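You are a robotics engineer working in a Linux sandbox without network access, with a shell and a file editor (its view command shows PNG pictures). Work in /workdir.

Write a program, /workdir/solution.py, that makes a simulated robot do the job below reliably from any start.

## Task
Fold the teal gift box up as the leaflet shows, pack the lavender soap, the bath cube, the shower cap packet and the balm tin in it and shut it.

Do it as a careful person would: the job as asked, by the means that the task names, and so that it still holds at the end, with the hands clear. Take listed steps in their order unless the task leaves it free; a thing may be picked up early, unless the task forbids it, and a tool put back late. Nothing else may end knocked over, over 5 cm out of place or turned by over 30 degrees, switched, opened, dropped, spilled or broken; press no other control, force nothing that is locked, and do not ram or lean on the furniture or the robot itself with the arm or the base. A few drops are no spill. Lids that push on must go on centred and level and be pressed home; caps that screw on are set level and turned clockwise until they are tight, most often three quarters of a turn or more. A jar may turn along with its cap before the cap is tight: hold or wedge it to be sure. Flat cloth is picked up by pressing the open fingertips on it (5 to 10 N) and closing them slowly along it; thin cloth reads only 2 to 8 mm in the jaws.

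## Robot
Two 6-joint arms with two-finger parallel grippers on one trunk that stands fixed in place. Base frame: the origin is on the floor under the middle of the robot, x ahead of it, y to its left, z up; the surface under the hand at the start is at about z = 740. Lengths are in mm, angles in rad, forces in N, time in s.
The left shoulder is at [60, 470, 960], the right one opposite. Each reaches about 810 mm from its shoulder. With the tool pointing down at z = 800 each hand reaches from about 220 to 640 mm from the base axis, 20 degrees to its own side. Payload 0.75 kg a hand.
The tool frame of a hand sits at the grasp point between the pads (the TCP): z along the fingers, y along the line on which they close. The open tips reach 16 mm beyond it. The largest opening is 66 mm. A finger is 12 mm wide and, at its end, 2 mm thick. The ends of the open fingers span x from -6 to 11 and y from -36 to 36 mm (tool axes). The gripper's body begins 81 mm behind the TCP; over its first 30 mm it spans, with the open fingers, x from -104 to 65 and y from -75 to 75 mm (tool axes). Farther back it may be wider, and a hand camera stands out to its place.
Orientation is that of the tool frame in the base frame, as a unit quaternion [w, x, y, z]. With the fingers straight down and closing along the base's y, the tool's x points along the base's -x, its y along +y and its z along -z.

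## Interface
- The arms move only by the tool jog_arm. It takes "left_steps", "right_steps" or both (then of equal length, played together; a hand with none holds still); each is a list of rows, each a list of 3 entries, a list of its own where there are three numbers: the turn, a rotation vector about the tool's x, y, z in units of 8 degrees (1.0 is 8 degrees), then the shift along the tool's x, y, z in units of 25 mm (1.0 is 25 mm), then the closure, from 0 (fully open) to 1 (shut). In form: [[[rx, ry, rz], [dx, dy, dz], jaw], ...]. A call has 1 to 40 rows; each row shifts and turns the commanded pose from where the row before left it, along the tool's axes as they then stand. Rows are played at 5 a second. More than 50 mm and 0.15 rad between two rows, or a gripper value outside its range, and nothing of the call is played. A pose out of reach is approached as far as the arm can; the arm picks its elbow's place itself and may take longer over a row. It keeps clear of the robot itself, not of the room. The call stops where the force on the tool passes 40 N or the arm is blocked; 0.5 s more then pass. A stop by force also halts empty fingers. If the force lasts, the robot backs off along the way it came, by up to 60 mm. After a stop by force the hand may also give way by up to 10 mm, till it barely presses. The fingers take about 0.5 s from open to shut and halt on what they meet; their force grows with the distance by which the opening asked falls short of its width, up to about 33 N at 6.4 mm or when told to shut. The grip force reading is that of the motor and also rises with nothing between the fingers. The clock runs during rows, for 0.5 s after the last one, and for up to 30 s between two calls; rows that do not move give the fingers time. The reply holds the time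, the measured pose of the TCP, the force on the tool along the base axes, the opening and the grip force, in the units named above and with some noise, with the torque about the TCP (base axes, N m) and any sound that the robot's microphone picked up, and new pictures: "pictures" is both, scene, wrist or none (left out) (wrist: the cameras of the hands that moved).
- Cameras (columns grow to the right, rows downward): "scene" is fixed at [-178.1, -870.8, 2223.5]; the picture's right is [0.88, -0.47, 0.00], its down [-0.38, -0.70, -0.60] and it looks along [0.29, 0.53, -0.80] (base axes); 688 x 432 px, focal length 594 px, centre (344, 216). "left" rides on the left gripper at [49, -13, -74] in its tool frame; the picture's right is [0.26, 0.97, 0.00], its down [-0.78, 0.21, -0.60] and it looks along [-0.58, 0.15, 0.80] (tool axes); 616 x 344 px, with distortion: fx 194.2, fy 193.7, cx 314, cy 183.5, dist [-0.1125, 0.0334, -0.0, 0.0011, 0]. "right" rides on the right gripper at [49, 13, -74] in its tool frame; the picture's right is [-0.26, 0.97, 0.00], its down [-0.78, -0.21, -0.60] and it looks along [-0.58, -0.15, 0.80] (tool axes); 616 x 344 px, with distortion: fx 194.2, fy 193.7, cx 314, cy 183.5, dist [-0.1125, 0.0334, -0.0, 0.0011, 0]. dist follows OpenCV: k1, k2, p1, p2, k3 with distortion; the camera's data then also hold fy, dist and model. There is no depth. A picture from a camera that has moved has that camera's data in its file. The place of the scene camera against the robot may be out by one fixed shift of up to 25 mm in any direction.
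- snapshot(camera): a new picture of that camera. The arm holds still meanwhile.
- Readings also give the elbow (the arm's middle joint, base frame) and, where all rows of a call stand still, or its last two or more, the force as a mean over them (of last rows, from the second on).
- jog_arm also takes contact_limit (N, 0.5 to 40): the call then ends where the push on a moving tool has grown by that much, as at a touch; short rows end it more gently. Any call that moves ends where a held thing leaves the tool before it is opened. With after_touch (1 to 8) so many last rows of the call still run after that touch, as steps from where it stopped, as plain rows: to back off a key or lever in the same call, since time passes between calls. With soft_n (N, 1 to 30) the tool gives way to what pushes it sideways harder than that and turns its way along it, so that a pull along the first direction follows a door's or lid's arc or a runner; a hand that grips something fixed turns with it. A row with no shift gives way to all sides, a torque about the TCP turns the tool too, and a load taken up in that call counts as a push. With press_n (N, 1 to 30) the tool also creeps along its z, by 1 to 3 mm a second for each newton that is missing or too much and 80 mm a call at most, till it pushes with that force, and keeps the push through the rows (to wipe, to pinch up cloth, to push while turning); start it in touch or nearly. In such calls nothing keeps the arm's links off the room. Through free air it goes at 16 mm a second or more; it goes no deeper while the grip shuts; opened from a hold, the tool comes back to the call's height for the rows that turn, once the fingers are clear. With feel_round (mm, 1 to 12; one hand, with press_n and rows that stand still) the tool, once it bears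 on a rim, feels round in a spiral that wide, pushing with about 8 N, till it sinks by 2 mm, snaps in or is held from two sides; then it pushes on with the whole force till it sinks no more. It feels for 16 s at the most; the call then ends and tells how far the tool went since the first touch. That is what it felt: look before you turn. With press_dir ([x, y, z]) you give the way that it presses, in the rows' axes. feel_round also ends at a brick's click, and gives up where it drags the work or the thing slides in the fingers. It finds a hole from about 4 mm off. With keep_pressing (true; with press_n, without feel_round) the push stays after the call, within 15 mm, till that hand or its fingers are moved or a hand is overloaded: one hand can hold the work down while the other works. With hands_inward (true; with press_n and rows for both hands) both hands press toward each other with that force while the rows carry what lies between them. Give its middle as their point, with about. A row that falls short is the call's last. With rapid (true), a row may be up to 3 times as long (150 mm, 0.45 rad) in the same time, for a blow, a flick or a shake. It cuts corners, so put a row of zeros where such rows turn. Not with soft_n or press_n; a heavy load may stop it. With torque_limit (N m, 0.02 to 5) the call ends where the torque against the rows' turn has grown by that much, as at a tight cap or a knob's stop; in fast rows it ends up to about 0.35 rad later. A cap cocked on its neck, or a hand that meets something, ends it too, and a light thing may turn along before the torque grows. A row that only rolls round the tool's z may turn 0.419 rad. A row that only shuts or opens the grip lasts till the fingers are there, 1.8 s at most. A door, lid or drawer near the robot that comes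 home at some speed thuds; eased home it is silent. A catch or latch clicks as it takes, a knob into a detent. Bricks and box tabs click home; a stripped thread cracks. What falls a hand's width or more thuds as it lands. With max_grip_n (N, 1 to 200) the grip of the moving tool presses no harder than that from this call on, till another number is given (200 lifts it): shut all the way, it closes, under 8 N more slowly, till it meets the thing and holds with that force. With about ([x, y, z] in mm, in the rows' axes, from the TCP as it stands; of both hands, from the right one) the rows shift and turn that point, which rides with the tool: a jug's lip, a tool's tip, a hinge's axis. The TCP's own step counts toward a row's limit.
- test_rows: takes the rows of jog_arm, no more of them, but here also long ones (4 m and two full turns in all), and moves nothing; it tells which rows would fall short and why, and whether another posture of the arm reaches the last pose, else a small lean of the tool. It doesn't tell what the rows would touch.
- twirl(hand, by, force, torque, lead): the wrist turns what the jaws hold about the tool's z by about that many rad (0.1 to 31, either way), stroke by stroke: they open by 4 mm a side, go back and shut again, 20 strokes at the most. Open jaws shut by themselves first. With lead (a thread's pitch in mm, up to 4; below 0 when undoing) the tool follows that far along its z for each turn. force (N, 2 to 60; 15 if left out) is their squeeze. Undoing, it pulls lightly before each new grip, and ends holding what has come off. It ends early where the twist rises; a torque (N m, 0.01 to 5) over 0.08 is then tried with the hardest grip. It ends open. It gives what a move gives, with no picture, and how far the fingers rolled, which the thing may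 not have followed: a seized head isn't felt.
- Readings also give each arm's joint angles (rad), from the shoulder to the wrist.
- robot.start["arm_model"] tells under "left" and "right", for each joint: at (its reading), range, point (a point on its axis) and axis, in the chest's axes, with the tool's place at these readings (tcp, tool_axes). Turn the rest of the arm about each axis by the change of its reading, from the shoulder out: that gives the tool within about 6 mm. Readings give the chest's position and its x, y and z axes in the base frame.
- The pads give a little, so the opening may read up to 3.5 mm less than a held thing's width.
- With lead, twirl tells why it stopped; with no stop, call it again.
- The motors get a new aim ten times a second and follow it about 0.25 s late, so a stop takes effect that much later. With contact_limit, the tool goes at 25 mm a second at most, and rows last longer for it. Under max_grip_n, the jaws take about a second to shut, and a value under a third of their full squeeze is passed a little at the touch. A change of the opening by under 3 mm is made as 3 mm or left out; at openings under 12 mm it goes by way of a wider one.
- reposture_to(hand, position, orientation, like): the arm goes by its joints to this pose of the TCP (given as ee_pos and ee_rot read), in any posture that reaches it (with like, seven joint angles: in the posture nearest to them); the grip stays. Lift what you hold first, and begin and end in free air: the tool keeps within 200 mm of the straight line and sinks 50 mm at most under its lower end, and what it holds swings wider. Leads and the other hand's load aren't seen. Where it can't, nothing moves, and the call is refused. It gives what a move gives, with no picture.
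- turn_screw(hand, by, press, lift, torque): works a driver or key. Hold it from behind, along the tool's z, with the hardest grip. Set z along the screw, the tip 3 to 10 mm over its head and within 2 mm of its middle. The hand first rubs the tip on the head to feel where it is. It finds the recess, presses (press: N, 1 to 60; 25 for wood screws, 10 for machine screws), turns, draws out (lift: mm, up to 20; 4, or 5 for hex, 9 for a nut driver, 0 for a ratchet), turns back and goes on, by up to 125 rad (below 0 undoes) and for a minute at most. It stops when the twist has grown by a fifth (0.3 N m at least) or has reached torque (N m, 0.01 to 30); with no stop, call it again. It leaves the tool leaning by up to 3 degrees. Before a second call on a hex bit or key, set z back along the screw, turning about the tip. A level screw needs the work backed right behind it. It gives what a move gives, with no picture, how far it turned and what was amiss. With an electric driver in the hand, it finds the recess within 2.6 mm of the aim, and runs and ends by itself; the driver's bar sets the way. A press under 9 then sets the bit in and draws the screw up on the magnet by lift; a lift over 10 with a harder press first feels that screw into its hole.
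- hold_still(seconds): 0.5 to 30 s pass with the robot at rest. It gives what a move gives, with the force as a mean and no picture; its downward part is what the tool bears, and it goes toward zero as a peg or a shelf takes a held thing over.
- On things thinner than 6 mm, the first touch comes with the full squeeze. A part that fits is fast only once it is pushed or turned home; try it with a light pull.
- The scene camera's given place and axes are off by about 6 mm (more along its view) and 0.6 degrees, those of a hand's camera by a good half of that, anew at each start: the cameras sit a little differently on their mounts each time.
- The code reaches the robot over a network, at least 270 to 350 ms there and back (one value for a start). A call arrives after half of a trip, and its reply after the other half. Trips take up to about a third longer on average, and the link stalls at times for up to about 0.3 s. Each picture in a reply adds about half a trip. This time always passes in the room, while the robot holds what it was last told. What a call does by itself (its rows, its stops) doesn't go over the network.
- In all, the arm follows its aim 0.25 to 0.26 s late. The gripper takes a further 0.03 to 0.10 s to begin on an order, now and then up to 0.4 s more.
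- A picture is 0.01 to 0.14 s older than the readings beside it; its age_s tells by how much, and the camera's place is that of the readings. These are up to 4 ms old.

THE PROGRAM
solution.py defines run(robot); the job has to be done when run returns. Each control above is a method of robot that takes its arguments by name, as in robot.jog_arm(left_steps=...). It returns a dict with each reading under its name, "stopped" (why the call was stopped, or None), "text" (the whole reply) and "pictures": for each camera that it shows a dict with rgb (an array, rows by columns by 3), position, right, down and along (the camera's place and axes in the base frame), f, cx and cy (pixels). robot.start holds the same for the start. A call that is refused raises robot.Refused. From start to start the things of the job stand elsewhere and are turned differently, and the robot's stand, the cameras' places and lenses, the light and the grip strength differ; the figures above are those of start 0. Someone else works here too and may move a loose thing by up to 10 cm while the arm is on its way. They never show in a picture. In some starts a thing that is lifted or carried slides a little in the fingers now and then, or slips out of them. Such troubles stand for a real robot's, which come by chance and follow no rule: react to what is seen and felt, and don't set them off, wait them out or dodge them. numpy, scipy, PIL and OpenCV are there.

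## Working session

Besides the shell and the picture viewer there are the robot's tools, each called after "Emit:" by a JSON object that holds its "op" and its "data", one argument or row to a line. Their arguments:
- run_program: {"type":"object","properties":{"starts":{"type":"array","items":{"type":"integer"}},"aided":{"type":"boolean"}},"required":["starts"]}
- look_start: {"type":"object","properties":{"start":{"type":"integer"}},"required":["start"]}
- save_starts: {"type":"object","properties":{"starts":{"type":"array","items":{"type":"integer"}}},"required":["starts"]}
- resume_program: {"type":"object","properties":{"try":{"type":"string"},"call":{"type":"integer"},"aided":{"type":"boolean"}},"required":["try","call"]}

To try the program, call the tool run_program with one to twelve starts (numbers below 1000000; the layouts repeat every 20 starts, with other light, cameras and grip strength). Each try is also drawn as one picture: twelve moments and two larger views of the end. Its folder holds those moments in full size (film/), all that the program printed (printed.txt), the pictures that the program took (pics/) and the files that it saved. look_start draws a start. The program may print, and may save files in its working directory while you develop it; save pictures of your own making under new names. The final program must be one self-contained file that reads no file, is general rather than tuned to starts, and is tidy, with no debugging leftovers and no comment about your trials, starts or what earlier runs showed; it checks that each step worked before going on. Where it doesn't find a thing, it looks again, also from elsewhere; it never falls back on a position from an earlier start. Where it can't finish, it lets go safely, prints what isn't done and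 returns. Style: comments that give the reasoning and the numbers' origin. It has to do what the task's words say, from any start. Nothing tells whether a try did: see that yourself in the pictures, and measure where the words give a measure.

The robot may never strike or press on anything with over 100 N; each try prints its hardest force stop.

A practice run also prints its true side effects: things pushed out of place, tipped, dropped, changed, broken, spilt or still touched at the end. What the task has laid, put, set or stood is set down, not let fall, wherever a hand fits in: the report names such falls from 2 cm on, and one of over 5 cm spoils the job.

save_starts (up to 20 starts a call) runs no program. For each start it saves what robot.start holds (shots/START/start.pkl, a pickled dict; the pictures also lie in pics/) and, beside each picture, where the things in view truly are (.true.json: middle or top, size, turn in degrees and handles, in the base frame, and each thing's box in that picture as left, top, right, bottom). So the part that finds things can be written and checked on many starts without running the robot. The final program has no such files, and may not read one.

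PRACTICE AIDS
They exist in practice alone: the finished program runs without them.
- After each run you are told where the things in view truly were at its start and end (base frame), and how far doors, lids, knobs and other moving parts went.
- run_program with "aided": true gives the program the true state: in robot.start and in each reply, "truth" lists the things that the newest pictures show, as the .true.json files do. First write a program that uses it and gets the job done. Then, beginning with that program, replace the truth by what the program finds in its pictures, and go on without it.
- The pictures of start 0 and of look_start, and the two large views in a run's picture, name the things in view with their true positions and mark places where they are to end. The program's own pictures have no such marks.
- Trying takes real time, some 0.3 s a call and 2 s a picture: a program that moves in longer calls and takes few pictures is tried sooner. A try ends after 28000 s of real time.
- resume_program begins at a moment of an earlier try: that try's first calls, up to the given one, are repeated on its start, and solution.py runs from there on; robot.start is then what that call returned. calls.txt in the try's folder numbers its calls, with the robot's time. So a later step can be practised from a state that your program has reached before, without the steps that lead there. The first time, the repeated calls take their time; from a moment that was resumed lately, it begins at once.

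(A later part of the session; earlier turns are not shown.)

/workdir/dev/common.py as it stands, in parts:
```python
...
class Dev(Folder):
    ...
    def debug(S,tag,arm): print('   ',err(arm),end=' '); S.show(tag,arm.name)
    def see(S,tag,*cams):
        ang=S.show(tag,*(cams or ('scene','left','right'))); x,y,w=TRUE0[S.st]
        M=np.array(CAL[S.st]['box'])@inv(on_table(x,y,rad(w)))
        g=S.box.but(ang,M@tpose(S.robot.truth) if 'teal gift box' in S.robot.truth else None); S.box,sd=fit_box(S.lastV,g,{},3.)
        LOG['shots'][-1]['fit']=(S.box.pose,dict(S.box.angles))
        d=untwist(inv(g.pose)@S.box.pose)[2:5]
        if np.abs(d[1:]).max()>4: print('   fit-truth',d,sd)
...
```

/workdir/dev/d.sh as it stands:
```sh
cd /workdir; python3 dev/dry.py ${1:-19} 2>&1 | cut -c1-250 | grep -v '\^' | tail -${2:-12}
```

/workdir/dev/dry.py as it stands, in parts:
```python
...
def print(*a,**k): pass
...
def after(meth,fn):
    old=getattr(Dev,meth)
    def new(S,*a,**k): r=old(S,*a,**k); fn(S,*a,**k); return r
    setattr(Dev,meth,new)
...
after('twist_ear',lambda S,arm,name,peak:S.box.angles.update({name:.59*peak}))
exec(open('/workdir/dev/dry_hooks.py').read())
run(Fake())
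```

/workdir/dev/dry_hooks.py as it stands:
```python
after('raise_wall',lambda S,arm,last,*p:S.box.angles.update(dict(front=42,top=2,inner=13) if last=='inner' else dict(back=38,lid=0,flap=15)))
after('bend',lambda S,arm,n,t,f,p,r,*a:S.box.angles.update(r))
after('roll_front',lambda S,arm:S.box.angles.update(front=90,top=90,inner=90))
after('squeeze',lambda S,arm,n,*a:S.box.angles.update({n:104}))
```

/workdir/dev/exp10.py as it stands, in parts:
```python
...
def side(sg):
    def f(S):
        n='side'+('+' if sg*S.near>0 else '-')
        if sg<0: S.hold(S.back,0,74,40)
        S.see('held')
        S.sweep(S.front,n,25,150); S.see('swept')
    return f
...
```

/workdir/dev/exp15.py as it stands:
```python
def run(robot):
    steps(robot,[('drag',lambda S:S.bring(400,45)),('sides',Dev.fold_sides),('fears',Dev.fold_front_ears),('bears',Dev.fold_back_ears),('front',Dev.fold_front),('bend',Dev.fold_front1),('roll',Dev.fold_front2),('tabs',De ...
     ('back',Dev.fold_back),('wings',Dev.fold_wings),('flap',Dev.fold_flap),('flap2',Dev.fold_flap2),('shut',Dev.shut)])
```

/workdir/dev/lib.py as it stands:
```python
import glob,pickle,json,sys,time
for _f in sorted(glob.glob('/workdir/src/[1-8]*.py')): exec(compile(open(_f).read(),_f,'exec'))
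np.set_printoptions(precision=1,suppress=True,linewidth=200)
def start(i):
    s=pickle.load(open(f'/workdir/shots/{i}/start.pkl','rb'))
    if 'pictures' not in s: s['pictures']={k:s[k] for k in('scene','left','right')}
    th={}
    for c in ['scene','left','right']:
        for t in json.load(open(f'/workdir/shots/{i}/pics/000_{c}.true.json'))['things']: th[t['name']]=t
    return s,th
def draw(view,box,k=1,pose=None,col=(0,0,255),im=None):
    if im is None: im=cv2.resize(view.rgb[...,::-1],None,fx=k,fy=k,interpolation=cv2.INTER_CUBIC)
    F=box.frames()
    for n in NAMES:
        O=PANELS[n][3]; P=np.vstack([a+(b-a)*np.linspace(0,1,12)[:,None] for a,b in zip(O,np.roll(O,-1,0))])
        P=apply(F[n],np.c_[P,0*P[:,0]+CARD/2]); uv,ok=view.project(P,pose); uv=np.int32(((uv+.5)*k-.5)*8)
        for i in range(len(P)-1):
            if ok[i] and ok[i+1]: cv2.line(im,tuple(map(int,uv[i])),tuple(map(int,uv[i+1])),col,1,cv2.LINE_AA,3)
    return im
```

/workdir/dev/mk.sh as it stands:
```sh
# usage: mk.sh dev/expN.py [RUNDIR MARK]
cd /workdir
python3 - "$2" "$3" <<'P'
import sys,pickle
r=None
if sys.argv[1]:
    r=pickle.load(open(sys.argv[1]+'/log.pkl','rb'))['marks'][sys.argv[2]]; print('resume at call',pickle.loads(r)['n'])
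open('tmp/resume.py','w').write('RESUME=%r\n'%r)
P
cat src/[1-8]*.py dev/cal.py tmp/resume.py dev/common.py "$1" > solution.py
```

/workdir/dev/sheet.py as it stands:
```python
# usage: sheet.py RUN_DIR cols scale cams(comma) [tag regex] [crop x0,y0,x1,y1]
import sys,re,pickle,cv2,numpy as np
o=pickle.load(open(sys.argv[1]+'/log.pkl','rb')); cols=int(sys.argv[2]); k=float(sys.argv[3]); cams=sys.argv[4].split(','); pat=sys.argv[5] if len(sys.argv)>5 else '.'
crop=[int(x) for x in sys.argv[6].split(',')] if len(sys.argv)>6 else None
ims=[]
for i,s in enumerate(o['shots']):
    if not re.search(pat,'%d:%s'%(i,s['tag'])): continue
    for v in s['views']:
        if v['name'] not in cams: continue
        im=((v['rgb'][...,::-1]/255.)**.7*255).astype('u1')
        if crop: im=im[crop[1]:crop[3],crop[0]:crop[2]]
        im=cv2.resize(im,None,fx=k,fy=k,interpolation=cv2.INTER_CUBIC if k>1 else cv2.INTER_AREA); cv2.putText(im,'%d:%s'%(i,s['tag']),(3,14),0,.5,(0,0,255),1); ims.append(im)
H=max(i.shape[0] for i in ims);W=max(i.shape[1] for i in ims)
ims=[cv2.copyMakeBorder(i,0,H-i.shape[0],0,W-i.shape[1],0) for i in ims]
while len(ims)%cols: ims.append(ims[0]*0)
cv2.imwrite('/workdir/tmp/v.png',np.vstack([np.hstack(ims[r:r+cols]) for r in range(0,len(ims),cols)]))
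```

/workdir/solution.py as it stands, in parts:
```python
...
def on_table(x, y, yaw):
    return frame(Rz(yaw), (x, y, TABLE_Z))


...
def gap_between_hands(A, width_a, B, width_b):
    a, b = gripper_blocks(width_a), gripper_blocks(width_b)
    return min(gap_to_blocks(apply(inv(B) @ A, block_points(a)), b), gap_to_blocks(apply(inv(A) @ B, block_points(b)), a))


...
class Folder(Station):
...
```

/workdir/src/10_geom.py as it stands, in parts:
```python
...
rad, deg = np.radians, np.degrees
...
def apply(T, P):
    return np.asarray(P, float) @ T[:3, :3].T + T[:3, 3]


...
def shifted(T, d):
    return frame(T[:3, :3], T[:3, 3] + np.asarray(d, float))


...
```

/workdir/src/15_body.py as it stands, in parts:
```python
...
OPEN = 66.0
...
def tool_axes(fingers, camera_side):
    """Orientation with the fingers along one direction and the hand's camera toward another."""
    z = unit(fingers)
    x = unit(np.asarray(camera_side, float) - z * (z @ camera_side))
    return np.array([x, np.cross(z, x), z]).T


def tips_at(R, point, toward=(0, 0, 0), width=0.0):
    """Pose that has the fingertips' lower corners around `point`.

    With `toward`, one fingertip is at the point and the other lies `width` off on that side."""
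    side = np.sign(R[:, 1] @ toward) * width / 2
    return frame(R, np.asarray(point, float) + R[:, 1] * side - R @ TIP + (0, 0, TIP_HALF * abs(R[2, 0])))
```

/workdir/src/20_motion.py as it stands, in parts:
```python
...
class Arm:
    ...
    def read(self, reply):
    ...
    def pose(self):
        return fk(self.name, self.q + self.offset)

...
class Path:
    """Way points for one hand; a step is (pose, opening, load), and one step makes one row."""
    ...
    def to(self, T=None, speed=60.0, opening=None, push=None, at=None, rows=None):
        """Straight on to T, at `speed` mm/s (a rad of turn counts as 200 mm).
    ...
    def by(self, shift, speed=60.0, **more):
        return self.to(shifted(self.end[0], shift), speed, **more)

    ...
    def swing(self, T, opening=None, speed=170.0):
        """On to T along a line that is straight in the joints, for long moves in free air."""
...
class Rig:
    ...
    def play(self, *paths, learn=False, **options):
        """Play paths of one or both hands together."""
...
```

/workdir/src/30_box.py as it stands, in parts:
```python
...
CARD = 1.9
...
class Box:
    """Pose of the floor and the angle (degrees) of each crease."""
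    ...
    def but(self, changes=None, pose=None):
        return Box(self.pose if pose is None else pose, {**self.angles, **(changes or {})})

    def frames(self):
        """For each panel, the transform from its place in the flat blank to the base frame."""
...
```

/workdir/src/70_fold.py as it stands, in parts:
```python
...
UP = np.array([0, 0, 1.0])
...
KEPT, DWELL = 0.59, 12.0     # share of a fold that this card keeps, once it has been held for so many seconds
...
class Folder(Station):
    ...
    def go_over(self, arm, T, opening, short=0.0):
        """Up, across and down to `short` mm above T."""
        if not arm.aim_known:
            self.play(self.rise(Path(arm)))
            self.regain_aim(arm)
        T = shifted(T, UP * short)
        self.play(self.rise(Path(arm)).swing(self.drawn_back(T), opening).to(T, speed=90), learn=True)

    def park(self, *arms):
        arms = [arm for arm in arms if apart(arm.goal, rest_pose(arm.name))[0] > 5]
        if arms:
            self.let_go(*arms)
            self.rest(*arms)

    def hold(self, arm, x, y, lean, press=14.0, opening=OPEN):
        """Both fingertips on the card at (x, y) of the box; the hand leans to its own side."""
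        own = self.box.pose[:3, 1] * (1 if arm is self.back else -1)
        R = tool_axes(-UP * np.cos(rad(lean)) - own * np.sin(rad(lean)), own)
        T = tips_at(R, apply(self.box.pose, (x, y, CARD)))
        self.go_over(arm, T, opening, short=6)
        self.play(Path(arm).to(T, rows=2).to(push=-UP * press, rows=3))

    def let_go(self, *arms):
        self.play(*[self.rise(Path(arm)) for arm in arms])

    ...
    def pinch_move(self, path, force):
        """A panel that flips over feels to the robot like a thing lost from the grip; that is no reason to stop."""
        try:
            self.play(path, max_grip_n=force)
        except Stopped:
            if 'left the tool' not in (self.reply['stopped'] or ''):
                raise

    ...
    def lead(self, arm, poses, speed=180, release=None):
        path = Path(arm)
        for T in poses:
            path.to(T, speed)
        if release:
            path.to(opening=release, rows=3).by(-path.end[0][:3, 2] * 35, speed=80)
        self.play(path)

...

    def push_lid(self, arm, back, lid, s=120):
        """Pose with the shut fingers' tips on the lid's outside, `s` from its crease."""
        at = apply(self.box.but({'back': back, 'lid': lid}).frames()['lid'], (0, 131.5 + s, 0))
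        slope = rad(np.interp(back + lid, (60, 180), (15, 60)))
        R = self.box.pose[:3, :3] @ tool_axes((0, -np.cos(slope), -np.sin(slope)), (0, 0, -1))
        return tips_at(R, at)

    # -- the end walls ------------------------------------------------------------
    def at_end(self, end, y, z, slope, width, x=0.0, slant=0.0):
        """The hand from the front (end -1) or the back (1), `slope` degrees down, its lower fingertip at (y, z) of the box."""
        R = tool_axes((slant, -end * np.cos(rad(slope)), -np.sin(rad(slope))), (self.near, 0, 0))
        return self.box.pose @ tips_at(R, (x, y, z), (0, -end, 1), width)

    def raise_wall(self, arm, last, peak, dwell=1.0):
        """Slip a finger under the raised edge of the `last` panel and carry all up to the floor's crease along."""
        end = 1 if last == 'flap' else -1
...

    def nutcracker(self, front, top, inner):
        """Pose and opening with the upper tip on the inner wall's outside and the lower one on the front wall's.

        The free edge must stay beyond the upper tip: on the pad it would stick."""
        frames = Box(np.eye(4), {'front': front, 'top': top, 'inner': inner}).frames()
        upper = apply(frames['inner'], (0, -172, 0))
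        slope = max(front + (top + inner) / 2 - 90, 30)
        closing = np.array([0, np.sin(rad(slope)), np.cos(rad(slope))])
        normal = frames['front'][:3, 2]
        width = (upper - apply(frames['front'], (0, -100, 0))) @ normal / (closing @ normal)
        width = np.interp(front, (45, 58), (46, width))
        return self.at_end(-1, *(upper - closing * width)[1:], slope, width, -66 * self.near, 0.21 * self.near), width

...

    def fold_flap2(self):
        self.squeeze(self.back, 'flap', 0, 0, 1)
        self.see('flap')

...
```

View /workdir/tmp/v.png

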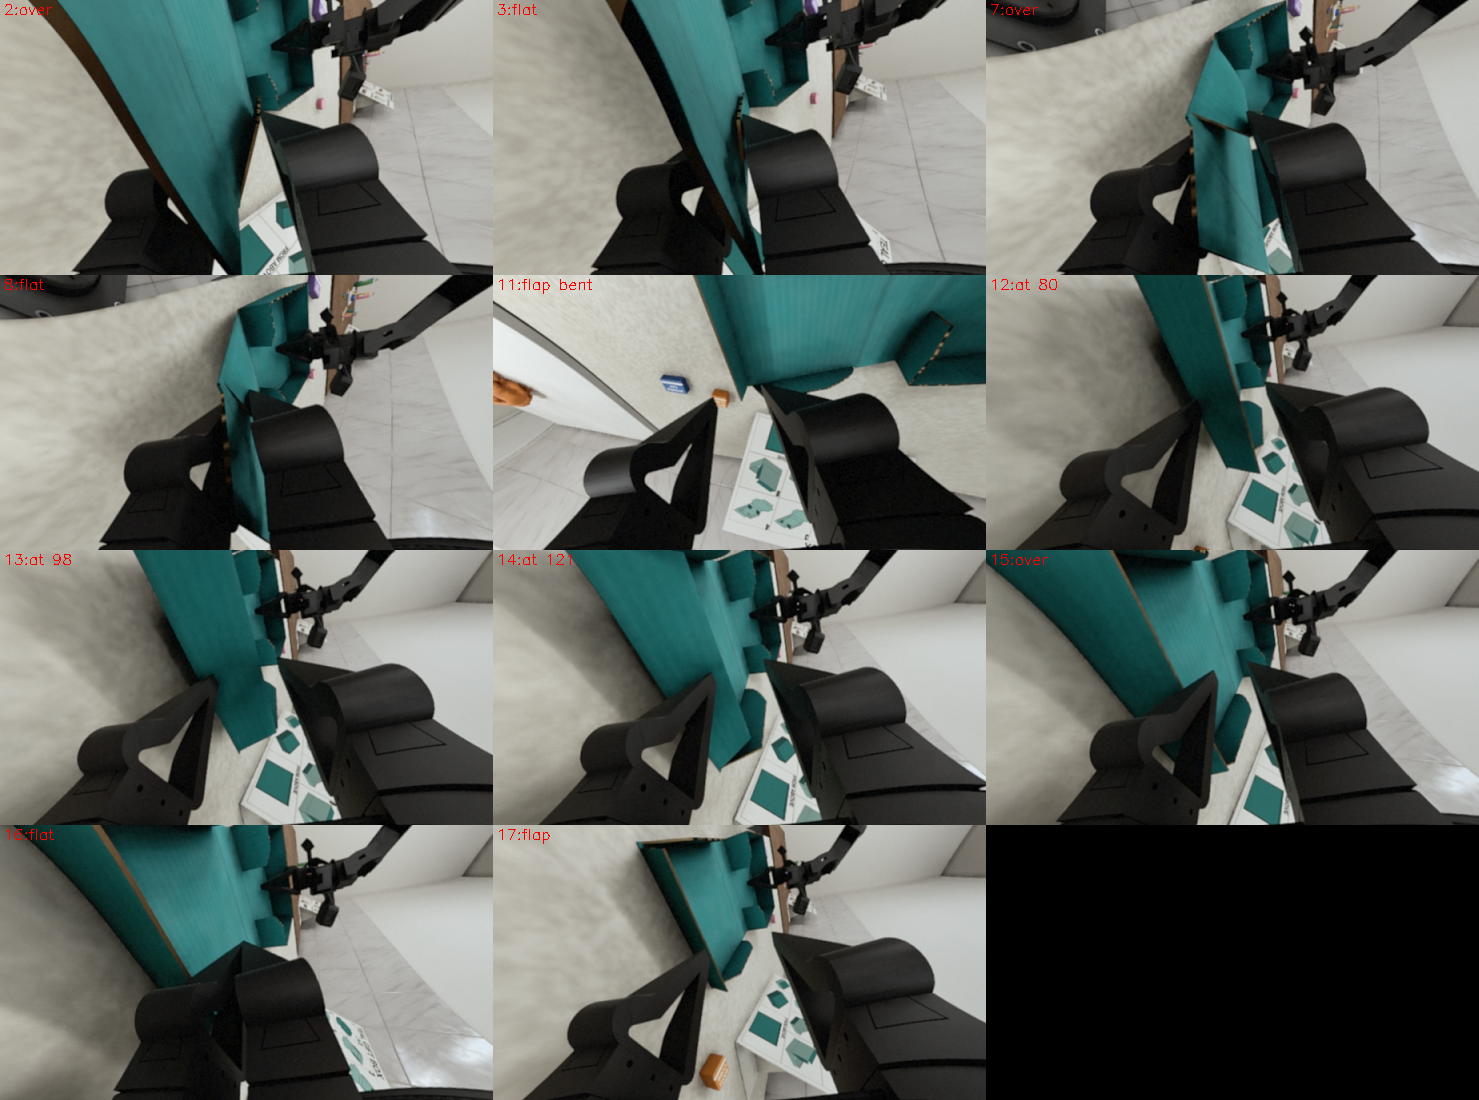

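```bash
cd /workdir; grep -n "wall up" runs/040_start19/printed.txt; python3 - <<'P'
import re
s=open('src/70_fold.py').read()
s=s.replace("""    def hold(self, arm, x, y, lean, press=14.0, opening=OPEN):
        \"\"\"Both fingertips on the card at (x, y) of the box; the hand leans to its own side.\"\"\"""","""    def hold(self, arm, x, y, lean, press=14.0, opening=OPEN, z=CARD):
        \"\"\"Both fingertips on the card at (x, y) of the box; the hand leans to its own side.\"\"\"""")
s=s.replace("T = tips_at(R, apply(self.box.pose, (x, y, CARD)))","T = tips_at(R, apply(self.box.pose, (x, y, z)))")
s=s.replace("path.to(opening=release, rows=3).by(-path.end[0][:3, 2] * 35, speed=80)","path.to(opening=release, rows=3).by(-path.end[0][:3, 2] * 50, speed=80)")
a=s.index("    def push_lid("); b=s.index("    # -- the end walls")
s=s[:a]+'''    def push_lid(self, back, lid):
        """Pose with the shut fingers' tips on the lid's outside."""
        total = back + lid
        at = apply(self.box.but({'back': back, 'lid': lid}).frames()['lid'], (0, np.interp(total, (45, 110), (272, 220)), 0))
        slope = rad(np.interp(total, (10, 60, 140), (36, 15, 25)))
        R = self.box.pose[:3, :3] @ tool_axes((0, -np.cos(slope), -np.sin(slope)), (0, 0, -1))
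        return tips_at(R, at)

    def at_corner(self, lid, flap):
        """Pose and opening with the upper tip on the lid and the lower one on the flap, until that one meets the front wall."""
        def on(panel, y, lid):
            return apply(Box(np.eye(4), {'back': 90, 'lid': lid, 'flap': flap}).frames()[panel], (0, y, 0))[1:]

        upper, lower = on('lid', 262, lid), on('flap', 310, min(lid, 76))
        lower += (np.array([-79, 55]) - lower) * np.clip((lid - 76) / 14, 0, 1)
        width = np.linalg.norm(upper - lower)
        return self.at_end(-1, *lower, deg(np.arctan2(*(upper - lower))), width), width

'''+s[b:]
a=s.index("    def fold_flap2(")
s=s[:a]+'''    def raise_lid(self):
        self.park(self.back)
        self.hold(self.front, 0, -72, 45, press=12, z=52)
        back, lid = self.box.angles['back'], self.box.angles['lid']
        arm = self.back
        self.go_over(arm, shifted(self.push_lid(max(back - 9, 4), lid), self.box.pose[:3, 1] * 40), 0)
        path = Path(arm)
        for b in np.linspace(max(back - 9, 4), 90, 12):
            path.to(self.push_lid(b, lid), 70)
        self.play(path)
        self.debug('back 90', self.front)
        path = Path(arm)
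        for a in np.linspace(lid, 25, 4):
            path.to(self.push_lid(90, a), 50)
        self.play(path)
        self.debug('lid 25', self.front)
        path = Path(arm)
        for a in np.linspace(25, 45, 4):
            path.to(self.push_lid(90, a), 50)
        self.play(path)
        self.debug('lid 45', self.front)
        self.play(Path(self.front).to(push=0, rows=2).by(UP * 8 - self.box.pose[:3, 1] * 8).by(UP * 30 - self.box.pose[:3, 1] * 60))
        self.see('lid half')

    def shut(self):
        arm, lid, flap = self.front, self.box.angles['lid'], self.box.angles['flap']
        T, width = self.at_corner(lid, flap - 20)
        self.play(Path(arm).swing(shifted(T, -T[:3, 2] * 50), width).to(T), learn=True)
        T, width = self.at_corner(lid + 6, flap - 10)
        self.play(Path(arm).to(T, 30, width))
        self.debug('corner', arm)
        stop = self.box.pose @ tips_at(tool_axes((0, -1, -1), (0, 0, -1)), (0, 82, 38))
        self.play(Path(self.back).by(self.box.pose[:3, 1] * 95).to(shifted(stop, self.box.pose[:3, 1] * 25)).to(stop, 30))
        self.debug('stop', arm)
        for a, f in ((60, flap + 10), (68, 110), (76, 110), (83, 110), (90, 110)):
            path = Path(arm)
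            T, width = self.at_corner(a, f)
            self.pinch_move(path.to(T, 25, width, push=-UP), 200)
            self.debug('lid %d' % a, arm)
        self.play(Path(arm).to(push=-UP * 8, rows=3))
        self.debug('pressed', arm)
        self.robot.hold_still(seconds=DWELL)
        self.let_go(arm, self.back)
        self.see('shut')
        self.robot.hold_still(seconds=30)
        self.see('shut 30')
'''
open('src/70_fold.py','w').write(s)
s=open('dev/exp15.py').read()
s=s.replace("('flap2',Dev.fold_flap2)","('lid',Dev.raise_lid)")
open('dev/exp15.py','w').write(s)
open('dev/dry_hooks.py','a').write("after('raise_lid',lambda S:S.box.angles.update(back=90,lid=45))\n")
P
sh dev/mk.sh dev/exp15.py; sh dev/d.sh 19 5; sh dev/mk.sh dev/exp15.py runs/041_start19 flap
```

```text
7:    r err [-0.1  0.3  0.8] F [5. 4. 1.] w 66 [265] wall up t=794 391 41 741 -180.0  back:90 flap:23 lid:12
back plat 100  | table 29  | leaf 68  | reach 50  | joint 362  | q4 655  | card 19 hold_floor:1154 top | hands 42 
wings plat 36  | table 97  | leaf 4 pinch_move:938 | reach 96  | joint 461  | q4 520  | card 7 squeeze:1102 flap | hands 157 
flap plat 92  | table 31  | leaf 141  | reach 70  | joint 230  | q4 427  | card 2 lead:1034 flap | hands 17 lead:1034
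lid plat 116  | table 65  | leaf 124  | reach 91  | joint 500  | q4 689  | card -10 raise_lid:1280 flap | hands 100 
shut plat 135  | table 55  | leaf 135  | reach 31  | joint 410  | q4 550  | card -17 pinch_move:938 lid | hands -1 shut:1298
resume at call 319
```

```bash
cd /workdir; sed -n '1280p;1298p' solution.py; cat > dev/t21.py <<'P'
exec(open('/workdir/dev/lib.py').read())
S=Folder.__new__(Folder); S.box=Box(on_table(391,42,np.pi),dict(back=90,lid=45,flap=80)); S.near=1
for lid,f in((45,60),(51,70),(60,90),(68,110),(76,110),(83,110),(90,110)):
    T,w=S.at_corner(lid,f); print(lid,f,'slope',deg(np.arctan2(-T[2,2],-T[1,2])).round(),w.round(),T[:3,3],gap_between_hands(T,w,S.push_lid(90,45),0).round())
P
python3 dev/t21.py
```

```text
        self.play(path)
        self.play(Path(arm).swing(shifted(T, -T[:3, 2] * 50), width).to(T), learn=True)
45 60 slope 102.0 43.0 [393.5  71.7 905.6] 15.0
51 70 slope 90.0 41.0 [393.5  83.5 891.6] 33.0
60 90 slope 70.0 35.0 [393.5  97.1 867.5] 43.0
68 110 slope 49.0 29.0 [393.5 104.5 845. ] 56.0
76 110 slope 41.0 29.0 [393.5 110.4 824.8] 68.0
83 110 slope 65.0 25.0 [393.5 109.9 818.7] 58.0
90 110 slope 92.0 28.0 [393.5 106.4 810.1] 11.0
```

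```bash
cd /workdir; python3 - <<'P'
s=open('src/70_fold.py').read()
s=s.replace("""        T, width = self.at_corner(lid, flap - 20)
        self.play(Path(arm).swing(shifted(T, -T[:3, 2] * 50), width).to(T), learn=True)
        T, width = self.at_corner(lid + 6, flap - 10)
        self.play(Path(arm).to(T, 30, width))
""","""        T, width = self.at_corner(lid + 6, flap - 5)
        self.play(Path(arm).swing(shifted(T, UP * 45 - self.box.pose[:3, 1] * 50), width).to(shifted(T, UP * 40)).to(T, 30))
""")
s=s.replace("for a in np.linspace(25, 45, 4):","for a in np.linspace(25, 48, 4):")
s=s.replace("by(UP * 30 - self.box.pose[:3, 1] * 60))","by(UP * 50 - self.box.pose[:3, 1] * 60))")
open('src/70_fold.py','w').write(s)
P
sed -i 's/back=90,lid=45/back=90,lid=48/' dev/dry_hooks.py; sh dev/mk.sh dev/exp15.py; sh dev/d.sh 19 2; sh dev/mk.sh dev/exp15.py runs/041_start19 flap
```

```text
lid plat 116  | table 65  | leaf 124  | reach 91  | joint 500  | q4 689  | card -10 raise_lid:1280 flap | hands 96 
shut plat 135  | table 55  | leaf 135  | reach 102  | joint 528  | q4 550  | card -11 pinch_move:938 flap | hands 34 
resume at call 319
```

Emit:
{"op": "resume_program", "data": {
  "try": "runs/041_start19",
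  "call": 319,
  "aided": true
}}

```text
start 19: the program ran to its end; ended at 1029 s after 21 calls; force stops 0; side effects: guest box lid is still touched; picture: runs/042_start19/film.png
truly, at the start (base frame, mm): teal gift box middle [440.0, 63.0, 741.0], turned -177.0 degrees; lavender soap middle [318.0, 325.0, 751.0], turned -116.0 degrees; teal gift box inside top [440.0, 62.0, 742.0], turned -177.0 degrees; bath cube middle [569.0, -326.0, 752.0], turned -103.0 degrees; shower cap packet middle [528.0, -432.0, 749.0], turned -101.0 degrees; balm tin middle [582.0, 297.0, 750.0], turned -24.0 degrees; teal gift box right lid wing middle [340.0, -155.0, 741.0], turned to 0.0 degrees (shut 90.0, open 0.0); teal gift box wall top middle [432.0, 197.0, 741.0], turned to -0.0 degrees (shut 90.0, open 0.0); teal gift box right front ear middle [312.0, 162.0, 741.0], turned to -0.0 degrees (shut 90.0, open 0.0); teal gift box front wall middle [434.0, 168.0, 741.0], turned to -0.0 degrees (shut 90.0, open 0.0); teal gift box inner wall middle [430.0, 224.0, 741.0], turned to -0.0 degrees (shut 90.0, open 0.0); teal gift box lid middle [452.0, -145.0, 741.0], turned to 0.0 degrees (shut 90.0, open 0.0); teal gift box lid flap middle [458.0, -242.0, 741.0], turned to 0.0 degrees (shut 90.0, open 0.0); teal gift box right back ear middle [325.0, -49.0, 741.0], turned to 0.0 degrees (shut 90.0, open 0.0); teal gift box right side middle [318.0, 56.0, 741.0], turned to 0.0 degrees (shut 90.0, open 0.0); teal gift box back wall middle [446.0, -43.0, 741.0], turned to -0.0 degrees (shut 90.0, open 0.0)
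truly, at the end (base frame, mm): teal gift box middle [392.0, 181.0, 741.0], turned -179.0 degrees; lavender soap middle [318.0, 325.0, 751.0], turned -116.0 degrees; teal gift box inside top [392.0, 180.0, 742.0], turned -179.0 degrees; bath cube middle [569.0, -326.0, 752.0], turned -103.0 degrees; shower cap packet middle [528.0, -432.0, 749.0], turned -101.0 degrees; balm tin middle [582.0, 297.0, 750.0], turned -24.0 degrees; teal gift box lid middle [396.0, 39.0, 852.0], turned to 9.2 degrees (shut 90.0, open 0.0); teal gift box lid flap middle [396.0, 20.0, 938.0], turned to 65.2 degrees (shut 90.0, open 0.0); teal gift box right lid wing middle [307.0, 53.0, 864.0], turned to 103.2 degrees (shut 90.0, open 0.0); teal gift box wall top middle [391.0, 259.0, 793.0], turned to 85.8 degrees (shut 90.0, open 0.0); teal gift box left lid wing middle [483.0, 57.0, 864.0], turned to 103.2 degrees (shut 90.0, open 0.0); teal gift box front wall middle [391.0, 261.0, 767.0], turned to 89.5 degrees (shut 90.0, open 0.0); teal gift box back wall middle [395.0, 87.0, 762.0], turned to 55.2 degrees (shut 90.0, open 0.0); teal gift box right side middle [297.0, 179.0, 767.0], turned to 90.9 degrees (shut 90.0, open 0.0); teal gift box left side middle [488.0, 183.0, 767.0], turned to 90.8 degrees (shut 90.0, open 0.0); teal gift box right back ear middle [326.0, 105.0, 766.0], turned to 94.2 degrees (shut 90.0, open 0.0)
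truly, parts that move: teal gift box right lid wing turns from 90 (shut) to 0 (open) degrees: 0 at the start, 0 to 172 on the way, 103.2 at the end; teal gift box wall top turns from 90 (shut) to 0 (open) degrees: -0 at the start, -0 to 86.7 on the way, 85.8 at the end; teal gift box right front ear turns from 90 (shut) to 0 (open) degrees: -0 at the start, -0 to 89.6 on the way, 89.6 at the end; teal gift box front wall turns from 90 (shut) to 0 (open) degrees: -0 at the start, -0 to 90.5 on the way, 89.5 at the end; teal gift box inner wall turns from 90 (shut) to 0 (open) degrees: -0 at the start, -0 to 93 on the way, 93 at the end; teal gift box lid turns from 90 (shut) to 0 (open) degrees: 0 at the start, -2.2 to 20.5 on the way, 9.2 at the end; teal gift box lid flap turns from 90 (shut) to 0 (open) degrees: 0 at the start, -4.4 to 134.9 on the way, 65.2 at the end; teal gift box right back ear turns from 90 (shut) to 0 (open) degrees: 0 at the start, 0 to 124.5 on the way, 94.2 at the end
    l err [ -5.5  13.3 -15.7] F [-1.  0.  1.] w 66 [326] back 90 t=1014 388 38 754 177.0 10 back:77 lid:7
    l err [ -5.7  13.9 -16.4] F [1. 1. 2.] w 66 [328] lid 25 t=1017 386 34 772 177.0 23 back:90 lid:9
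    l err [  4.9  27.6 -20.4] F [ 3. 14.  2.] w 66 [330] lid 45 t=1021 403 50 768 180.0 20 back:91 ear_b+:124 ear_b-:124 lid:20
[334] lid half t=1025 392 181 741 -179.0  back:55 flap:65 lid:9
== mark lid call 335
FAILED shut Failed('the left hand cannot reach [399. 157. 987.]')
[338] failed t=1025 392 181 741 -179.0
```

```bash
cd /workdir; python3 dev/sheet.py runs/042_start19 2 1 left '.'
```

```text
(no output)
```

View /workdir/tmp/v.png

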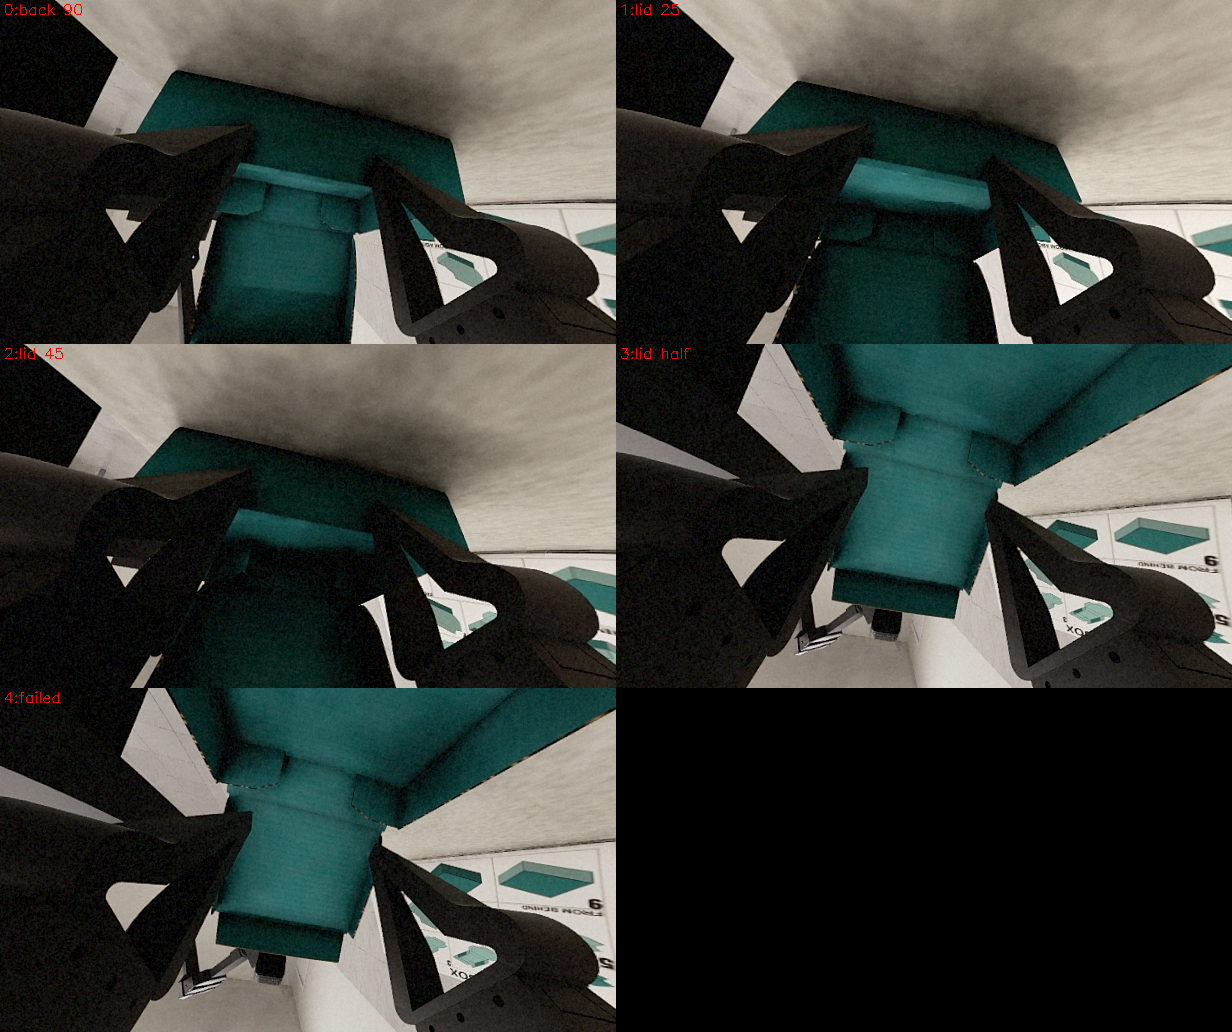

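```bash
cd /workdir; python3 - <<'P'
s=open('src/70_fold.py').read()
s=s.replace(", press=14.0, opening=OPEN, z=CARD):",", press=14.0, opening=OPEN):").replace("apply(self.box.pose, (x, y, z)))\n        self.go_over(arm, T, opening, short=6)","apply(self.box.pose, (x, y, CARD)))\n        self.go_over(arm, T, opening, short=6)")
s=s.replace("""    def nutcracker(self""","""    def hold_wall(self, arm):
        \"\"\"Grip the finished front wall near the robot's end, leaning out of the lid's way.\"\"\"
        T = self.box.pose @ tips_at(tool_axes((-0.75 * self.near, 0, -1), (self.near, 0, 0)), (45 * self.near, -77, 32))
        self.go_over(arm, shifted(T, UP * 35), 30)
        self.play(Path(arm).to(T).to(opening=0, rows=3), max_grip_n=15)
        self.play(Path(arm).to(push=-UP * 6, rows=2), max_grip_n=200)

    def nutcracker(self""")
s=s.replace("self.hold(self.front, 0, -72, 45, press=12, z=52)","self.hold_wall(self.front)\n        self.debug('held', self.front)")
s=s.replace("self.play(Path(self.front).to(push=0, rows=2).by(UP * 8 - self.box.pose[:3, 1] * 8).by(UP * 50 - self.box.pose[:3, 1] * 60))","self.play(Path(self.front).to(push=0, rows=2).to(opening=24, rows=2).by(UP * 32).by(UP * 25 - self.box.pose[:3, 1] * 70))")
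open('src/70_fold.py','w').write(s)
P
sh dev/mk.sh dev/exp15.py; sh dev/d.sh 19 2; sh dev/mk.sh dev/exp15.py runs/041_start19 flap
```

```text
lid plat 43  | table 64  | leaf 124  | reach 91  | joint 500  | q4 640  | card -10 raise_lid:1288 flap | hands 65 
shut plat 86  | table 55  | leaf 135  | reach 102  | joint 528  | q4 550  | card -11 pinch_move:938 flap | hands 34 
resume at call 319
```

Emit:
{"op": "resume_program", "data": {
  "try": "runs/041_start19",
  "call": 319,
  "aided": true
}}

```text
start 19: the program ran to its end; ended at 1121 s after 46 calls; force stops 0; side effects: none; picture: runs/043_start19/film.png
truly, at the start (base frame, mm): teal gift box middle [440.0, 63.0, 741.0], turned -177.0 degrees; lavender soap middle [318.0, 325.0, 751.0], turned -116.0 degrees; teal gift box inside top [440.0, 62.0, 742.0], turned -177.0 degrees; bath cube middle [569.0, -326.0, 752.0], turned -103.0 degrees; shower cap packet middle [528.0, -432.0, 749.0], turned -101.0 degrees; balm tin middle [582.0, 297.0, 750.0], turned -24.0 degrees; teal gift box right lid wing middle [340.0, -155.0, 741.0], turned to 0.0 degrees (shut 90.0, open 0.0); teal gift box wall top middle [432.0, 197.0, 741.0], turned to -0.0 degrees (shut 90.0, open 0.0); teal gift box right front ear middle [312.0, 162.0, 741.0], turned to -0.0 degrees (shut 90.0, open 0.0); teal gift box front wall middle [434.0, 168.0, 741.0], turned to -0.0 degrees (shut 90.0, open 0.0); teal gift box inner wall middle [430.0, 224.0, 741.0], turned to -0.0 degrees (shut 90.0, open 0.0); teal gift box lid middle [452.0, -145.0, 741.0], turned to 0.0 degrees (shut 90.0, open 0.0); teal gift box lid flap middle [458.0, -242.0, 741.0], turned to 0.0 degrees (shut 90.0, open 0.0); teal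 gift box right back ear middle [325.0, -49.0, 741.0], turned to 0.0 degrees (shut 90.0, open 0.0); teal gift box right side middle [318.0, 56.0, 741.0], turned to 0.0 degrees (shut 90.0, open 0.0); teal gift box back wall middle [446.0, -43.0, 741.0], turned to -0.0 degrees (shut 90.0, open 0.0)
truly, at the end (base frame, mm): teal gift box middle [395.0, 66.0, 741.0], turned -177.0 degrees; lavender soap middle [318.0, 325.0, 751.0], turned -116.0 degrees; teal gift box inside top [395.0, 65.0, 742.0], turned -177.0 degrees; bath cube middle [569.0, -326.0, 752.0], turned -103.0 degrees; balm tin middle [582.0, 297.0, 750.0], turned -24.0 degrees; teal gift box wall top middle [392.0, 144.0, 793.0], turned to 83.9 degrees (shut 90.0, open 0.0); teal gift box lid flap middle [392.0, 138.0, 769.0], turned to 87.0 degrees (shut 90.0, open 0.0); teal gift box inner wall middle [392.0, 141.0, 768.0], turned to 95.2 degrees (shut 90.0, open 0.0); teal gift box front wall middle [392.0, 146.0, 767.0], turned to 89.5 degrees (shut 90.0, open 0.0); teal gift box lid middle [396.0, 61.0, 792.0], turned to 92.9 degrees (shut 90.0, open 0.0); teal gift box back wall middle [399.0, -14.0, 767.0], turned to 87.9 degrees (shut 90.0, open 0.0); teal gift box left side middle [491.0, 71.0, 767.0], turned to 90.8 degrees (shut 90.0, open 0.0); teal gift box right side middle [300.0, 62.0, 767.0], turned to 90.9 degrees (shut 90.0, open 0.0); gift box leaflet middle [784.0, -91.0, 873.0], turned -111.0 degrees
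truly, parts that move: teal gift box right lid wing turns from 90 (shut) to 0 (open) degrees: 0 at the start, 0 to 124.2 on the way, 103.2 at the end; teal gift box wall top turns from 90 (shut) to 0 (open) degrees: -0 at the start, -0 to 86.3 on the way, 83.9 at the end; teal gift box right front ear turns from 90 (shut) to 0 (open) degrees: -0 at the start, -0 to -0 on the way, -0 at the end; teal gift box front wall turns from 90 (shut) to 0 (open) degrees: -0 at the start, -0 to 90 on the way, 89.5 at the end; teal gift box inner wall turns from 90 (shut) to 0 (open) degrees: -0 at the start, -0 to 95.2 on the way, 95.2 at the end; teal gift box lid turns from 90 (shut) to 0 (open) degrees: 0 at the start, -1.4 to 92.9 on the way, 92.9 at the end; teal gift box lid flap turns from 90 (shut) to 0 (open) degrees: 0 at the start, 0 to 101.7 on the way, 87 at the end; teal gift box right back ear turns from 90 (shut) to 0 (open) degrees: 0 at the start, 0 to 93.4 on the way, 92.6 at the end
    l err [-2.   1.6 -1. ] F [ 3. -5.  5.] w 6 [325] held t=1001 392 44 741 -179.0  back:15 inner:95
    l err [-2.5  2.  -1. ] F [1. 0. 5.] w 6 [328] back 90 t=1014 392 44 741 -178.0  back:83 inner:95 lid:7
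    l err [-2.5  2.1 -1. ] F [2. 1. 6.] w 6 [330] lid 25 t=1018 392 45 742 -178.0 1 back:90 inner:95 lid:20
    l err [-2.6  2.3 -1. ] F [0. 2. 6.] w 6 [332] lid 45 t=1021 393 46 741 -177.0  back:90 inner:95 lid:43 wing+:124
[336] lid half t=1026 397 63 741 -177.0  back:90 inner:95 lid:33 top:84
== mark lid call 337
    l err [-0.   0.5 -2.4] F [ 3. -4. -0.] w 40 [339] corner t=1036 397 64 741 -177.0  lid:39
    l err [-0.   0.5 -1.9] F [ 4. -5.  0.] w 40 [341] stop t=1042 397 65 741 -177.0  lid:39
    l err [0.6 1.1 0.6] F [ 2. -2.  2.] w 35 [343] lid 60 t=1048 398 67 741 -178.0  flap:93 lid:59
    l err [ 1.   3.3 -1.7] F [-0.  0.  0.] w 29 [345] lid 68 t=1053 398 63 741 -178.0  flap:102 lid:69
    l err [-0.1  3.  -2.2] F [ 0. -0. -1.] w 29 [347] lid 76 t=1056 397 63 741 -178.0  flap:101 lid:77
    l err [ 1.1  2.8 -0.5] F [ 0. -0. -1.] w 26 [349] lid 83 t=1061 397 65 741 -178.0  flap:95 lid:83
    l err [1.5 1.9 1. ] F [-4.  5. -1.] w 29 [351] lid 90 t=1067 396 66 741 -178.0  back:88 flap:88 lid:92
    l err [-0.3  2.5 -1.7] F [ 5. -6.  4.] w 29 [353] pressed t=1070 396 66 741 -177.0  back:88 flap:87 lid:93
[358] shut t=1086 395 66 741 -177.0  back:88 flap:87 lid:93
[362] shut 30 t=1086 395 66 741 -177.0  
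== mark shut call 363
```

View /workdir/runs/043_start19/film.png

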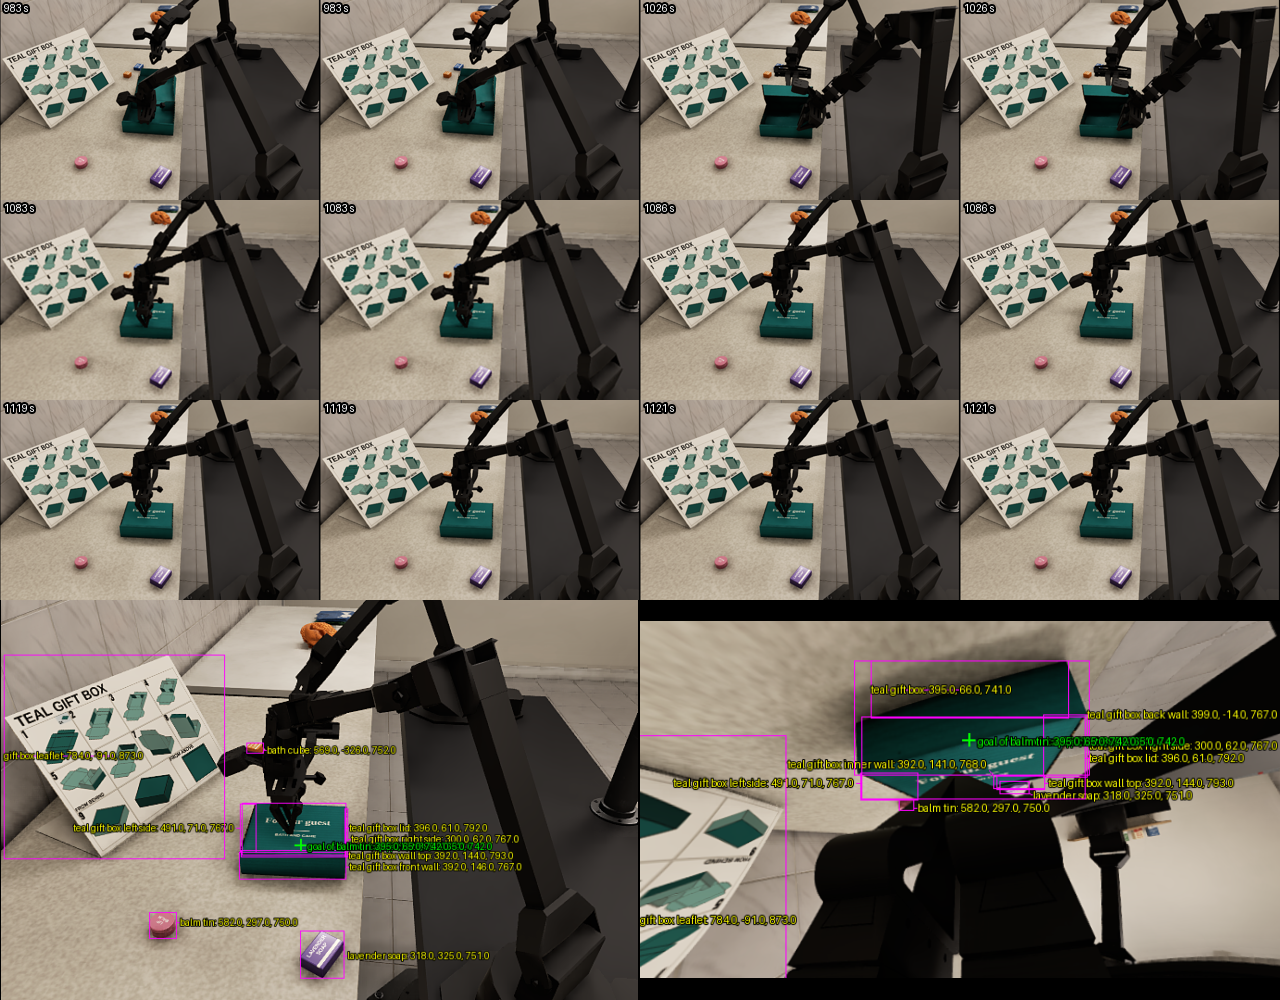

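```bash
cd /workdir
cp -r src tmp/src_043; cat runs/043_start19/calls.txt | tail -22 | cut -c1-150
```

```text
344 1047.8 s jog_arm
345 1048.1 s snapshot
346 1052.8 s jog_arm
347 1053.1 s snapshot
348 1055.9 s jog_arm
349 1056.2 s snapshot
350 1061.3 s jog_arm
351 1061.6 s snapshot
352 1067.2 s jog_arm
353 1067.5 s snapshot
354 1069.8 s jog_arm
355 1070.1 s snapshot
356 1083.1 s hold_still
357 1085.7 s jog_arm
358 1086.0 s snapshot
359 1086.6 s snapshot
360 1087.1 s snapshot
361 1118.2 s hold_still
362 1118.5 s snapshot
363 1119.0 s snapshot
364 1119.6 s snapshot
365 1121.2 s hold_still
```

```bash
cd /workdir; python3 - <<'P'
import pickle,glob,json
for r in sorted(glob.glob('runs/0[2-4]*/log.pkl')):
    o=pickle.load(open(r,'rb'))
    if isinstance(o,dict) and 'shots' in o: print(r[5:-8],' '.join(s['tag'].replace(' ','_') for s in o['shots'] if len(s['views'])==3)[:200])
import numpy as np
D=[json.load(open(f'shots/{i}/pics/000_{c}.json')) for i in range(20) for c in('left','right')]
print(np.ptp([d['dist'] for d in D],0),D[0]['dist'],np.ptp([d['f'] for d in D]))
P
```

```text
020_start19 dragged
021_start19 dragged
022_start19 
023_start19 dragged
024_start19 dragged pinched pinched swept swept pinched swept ear ear dragged ear ear ear ear
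025_start19 pinched pinched raised rolled
026_start19 ear ear dragged ear ear ear dragged pinched pinched raised bent rolled
027_start19 rolled
028_start19 
029_start19 rolled
030_start19 pinched pinched pinched swept swept pinched swept swept ear ear failed
031_start19 pinched pinched x pinched pinched x
032_start19 pinched pinched pinched swept swept pinched swept ear ear dragged ear ear dragged pinched pinched raised failed
033_start19 bent rolled
034_start19 rolled
035_start19 rolled
036_start19 rolled
037_start19 rolled
038_start19 rolled
039_start19 pinched back_up wing_bent wing failed
040_start19 pinched back_up wing_bent wing wing_bent wing flap_bent flap failed
041_start19 wing_bent wing wing_bent wing flap_bent flap failed
042_start19 lid_half failed
043_start19 lid_half shut shut_30
[0. 0. 0. 0. 0.] [-0.1125, 0.0334, -0.0, 0.0011, 0] 0.0
```

```bash
cd /workdir; python3 dev/sheet.py runs/032_start19 3 0.85 left,right '(pinched|swept|ear|raised)$' ; python3 - <<'P'
import cv2
im=cv2.imread('/workdir/tmp/v.png'); print(im.shape)
h=292
cv2.imwrite('/workdir/tmp/v.png',im[h*1:h*6])
P
```

```text
(2920, 1572, 3)
```

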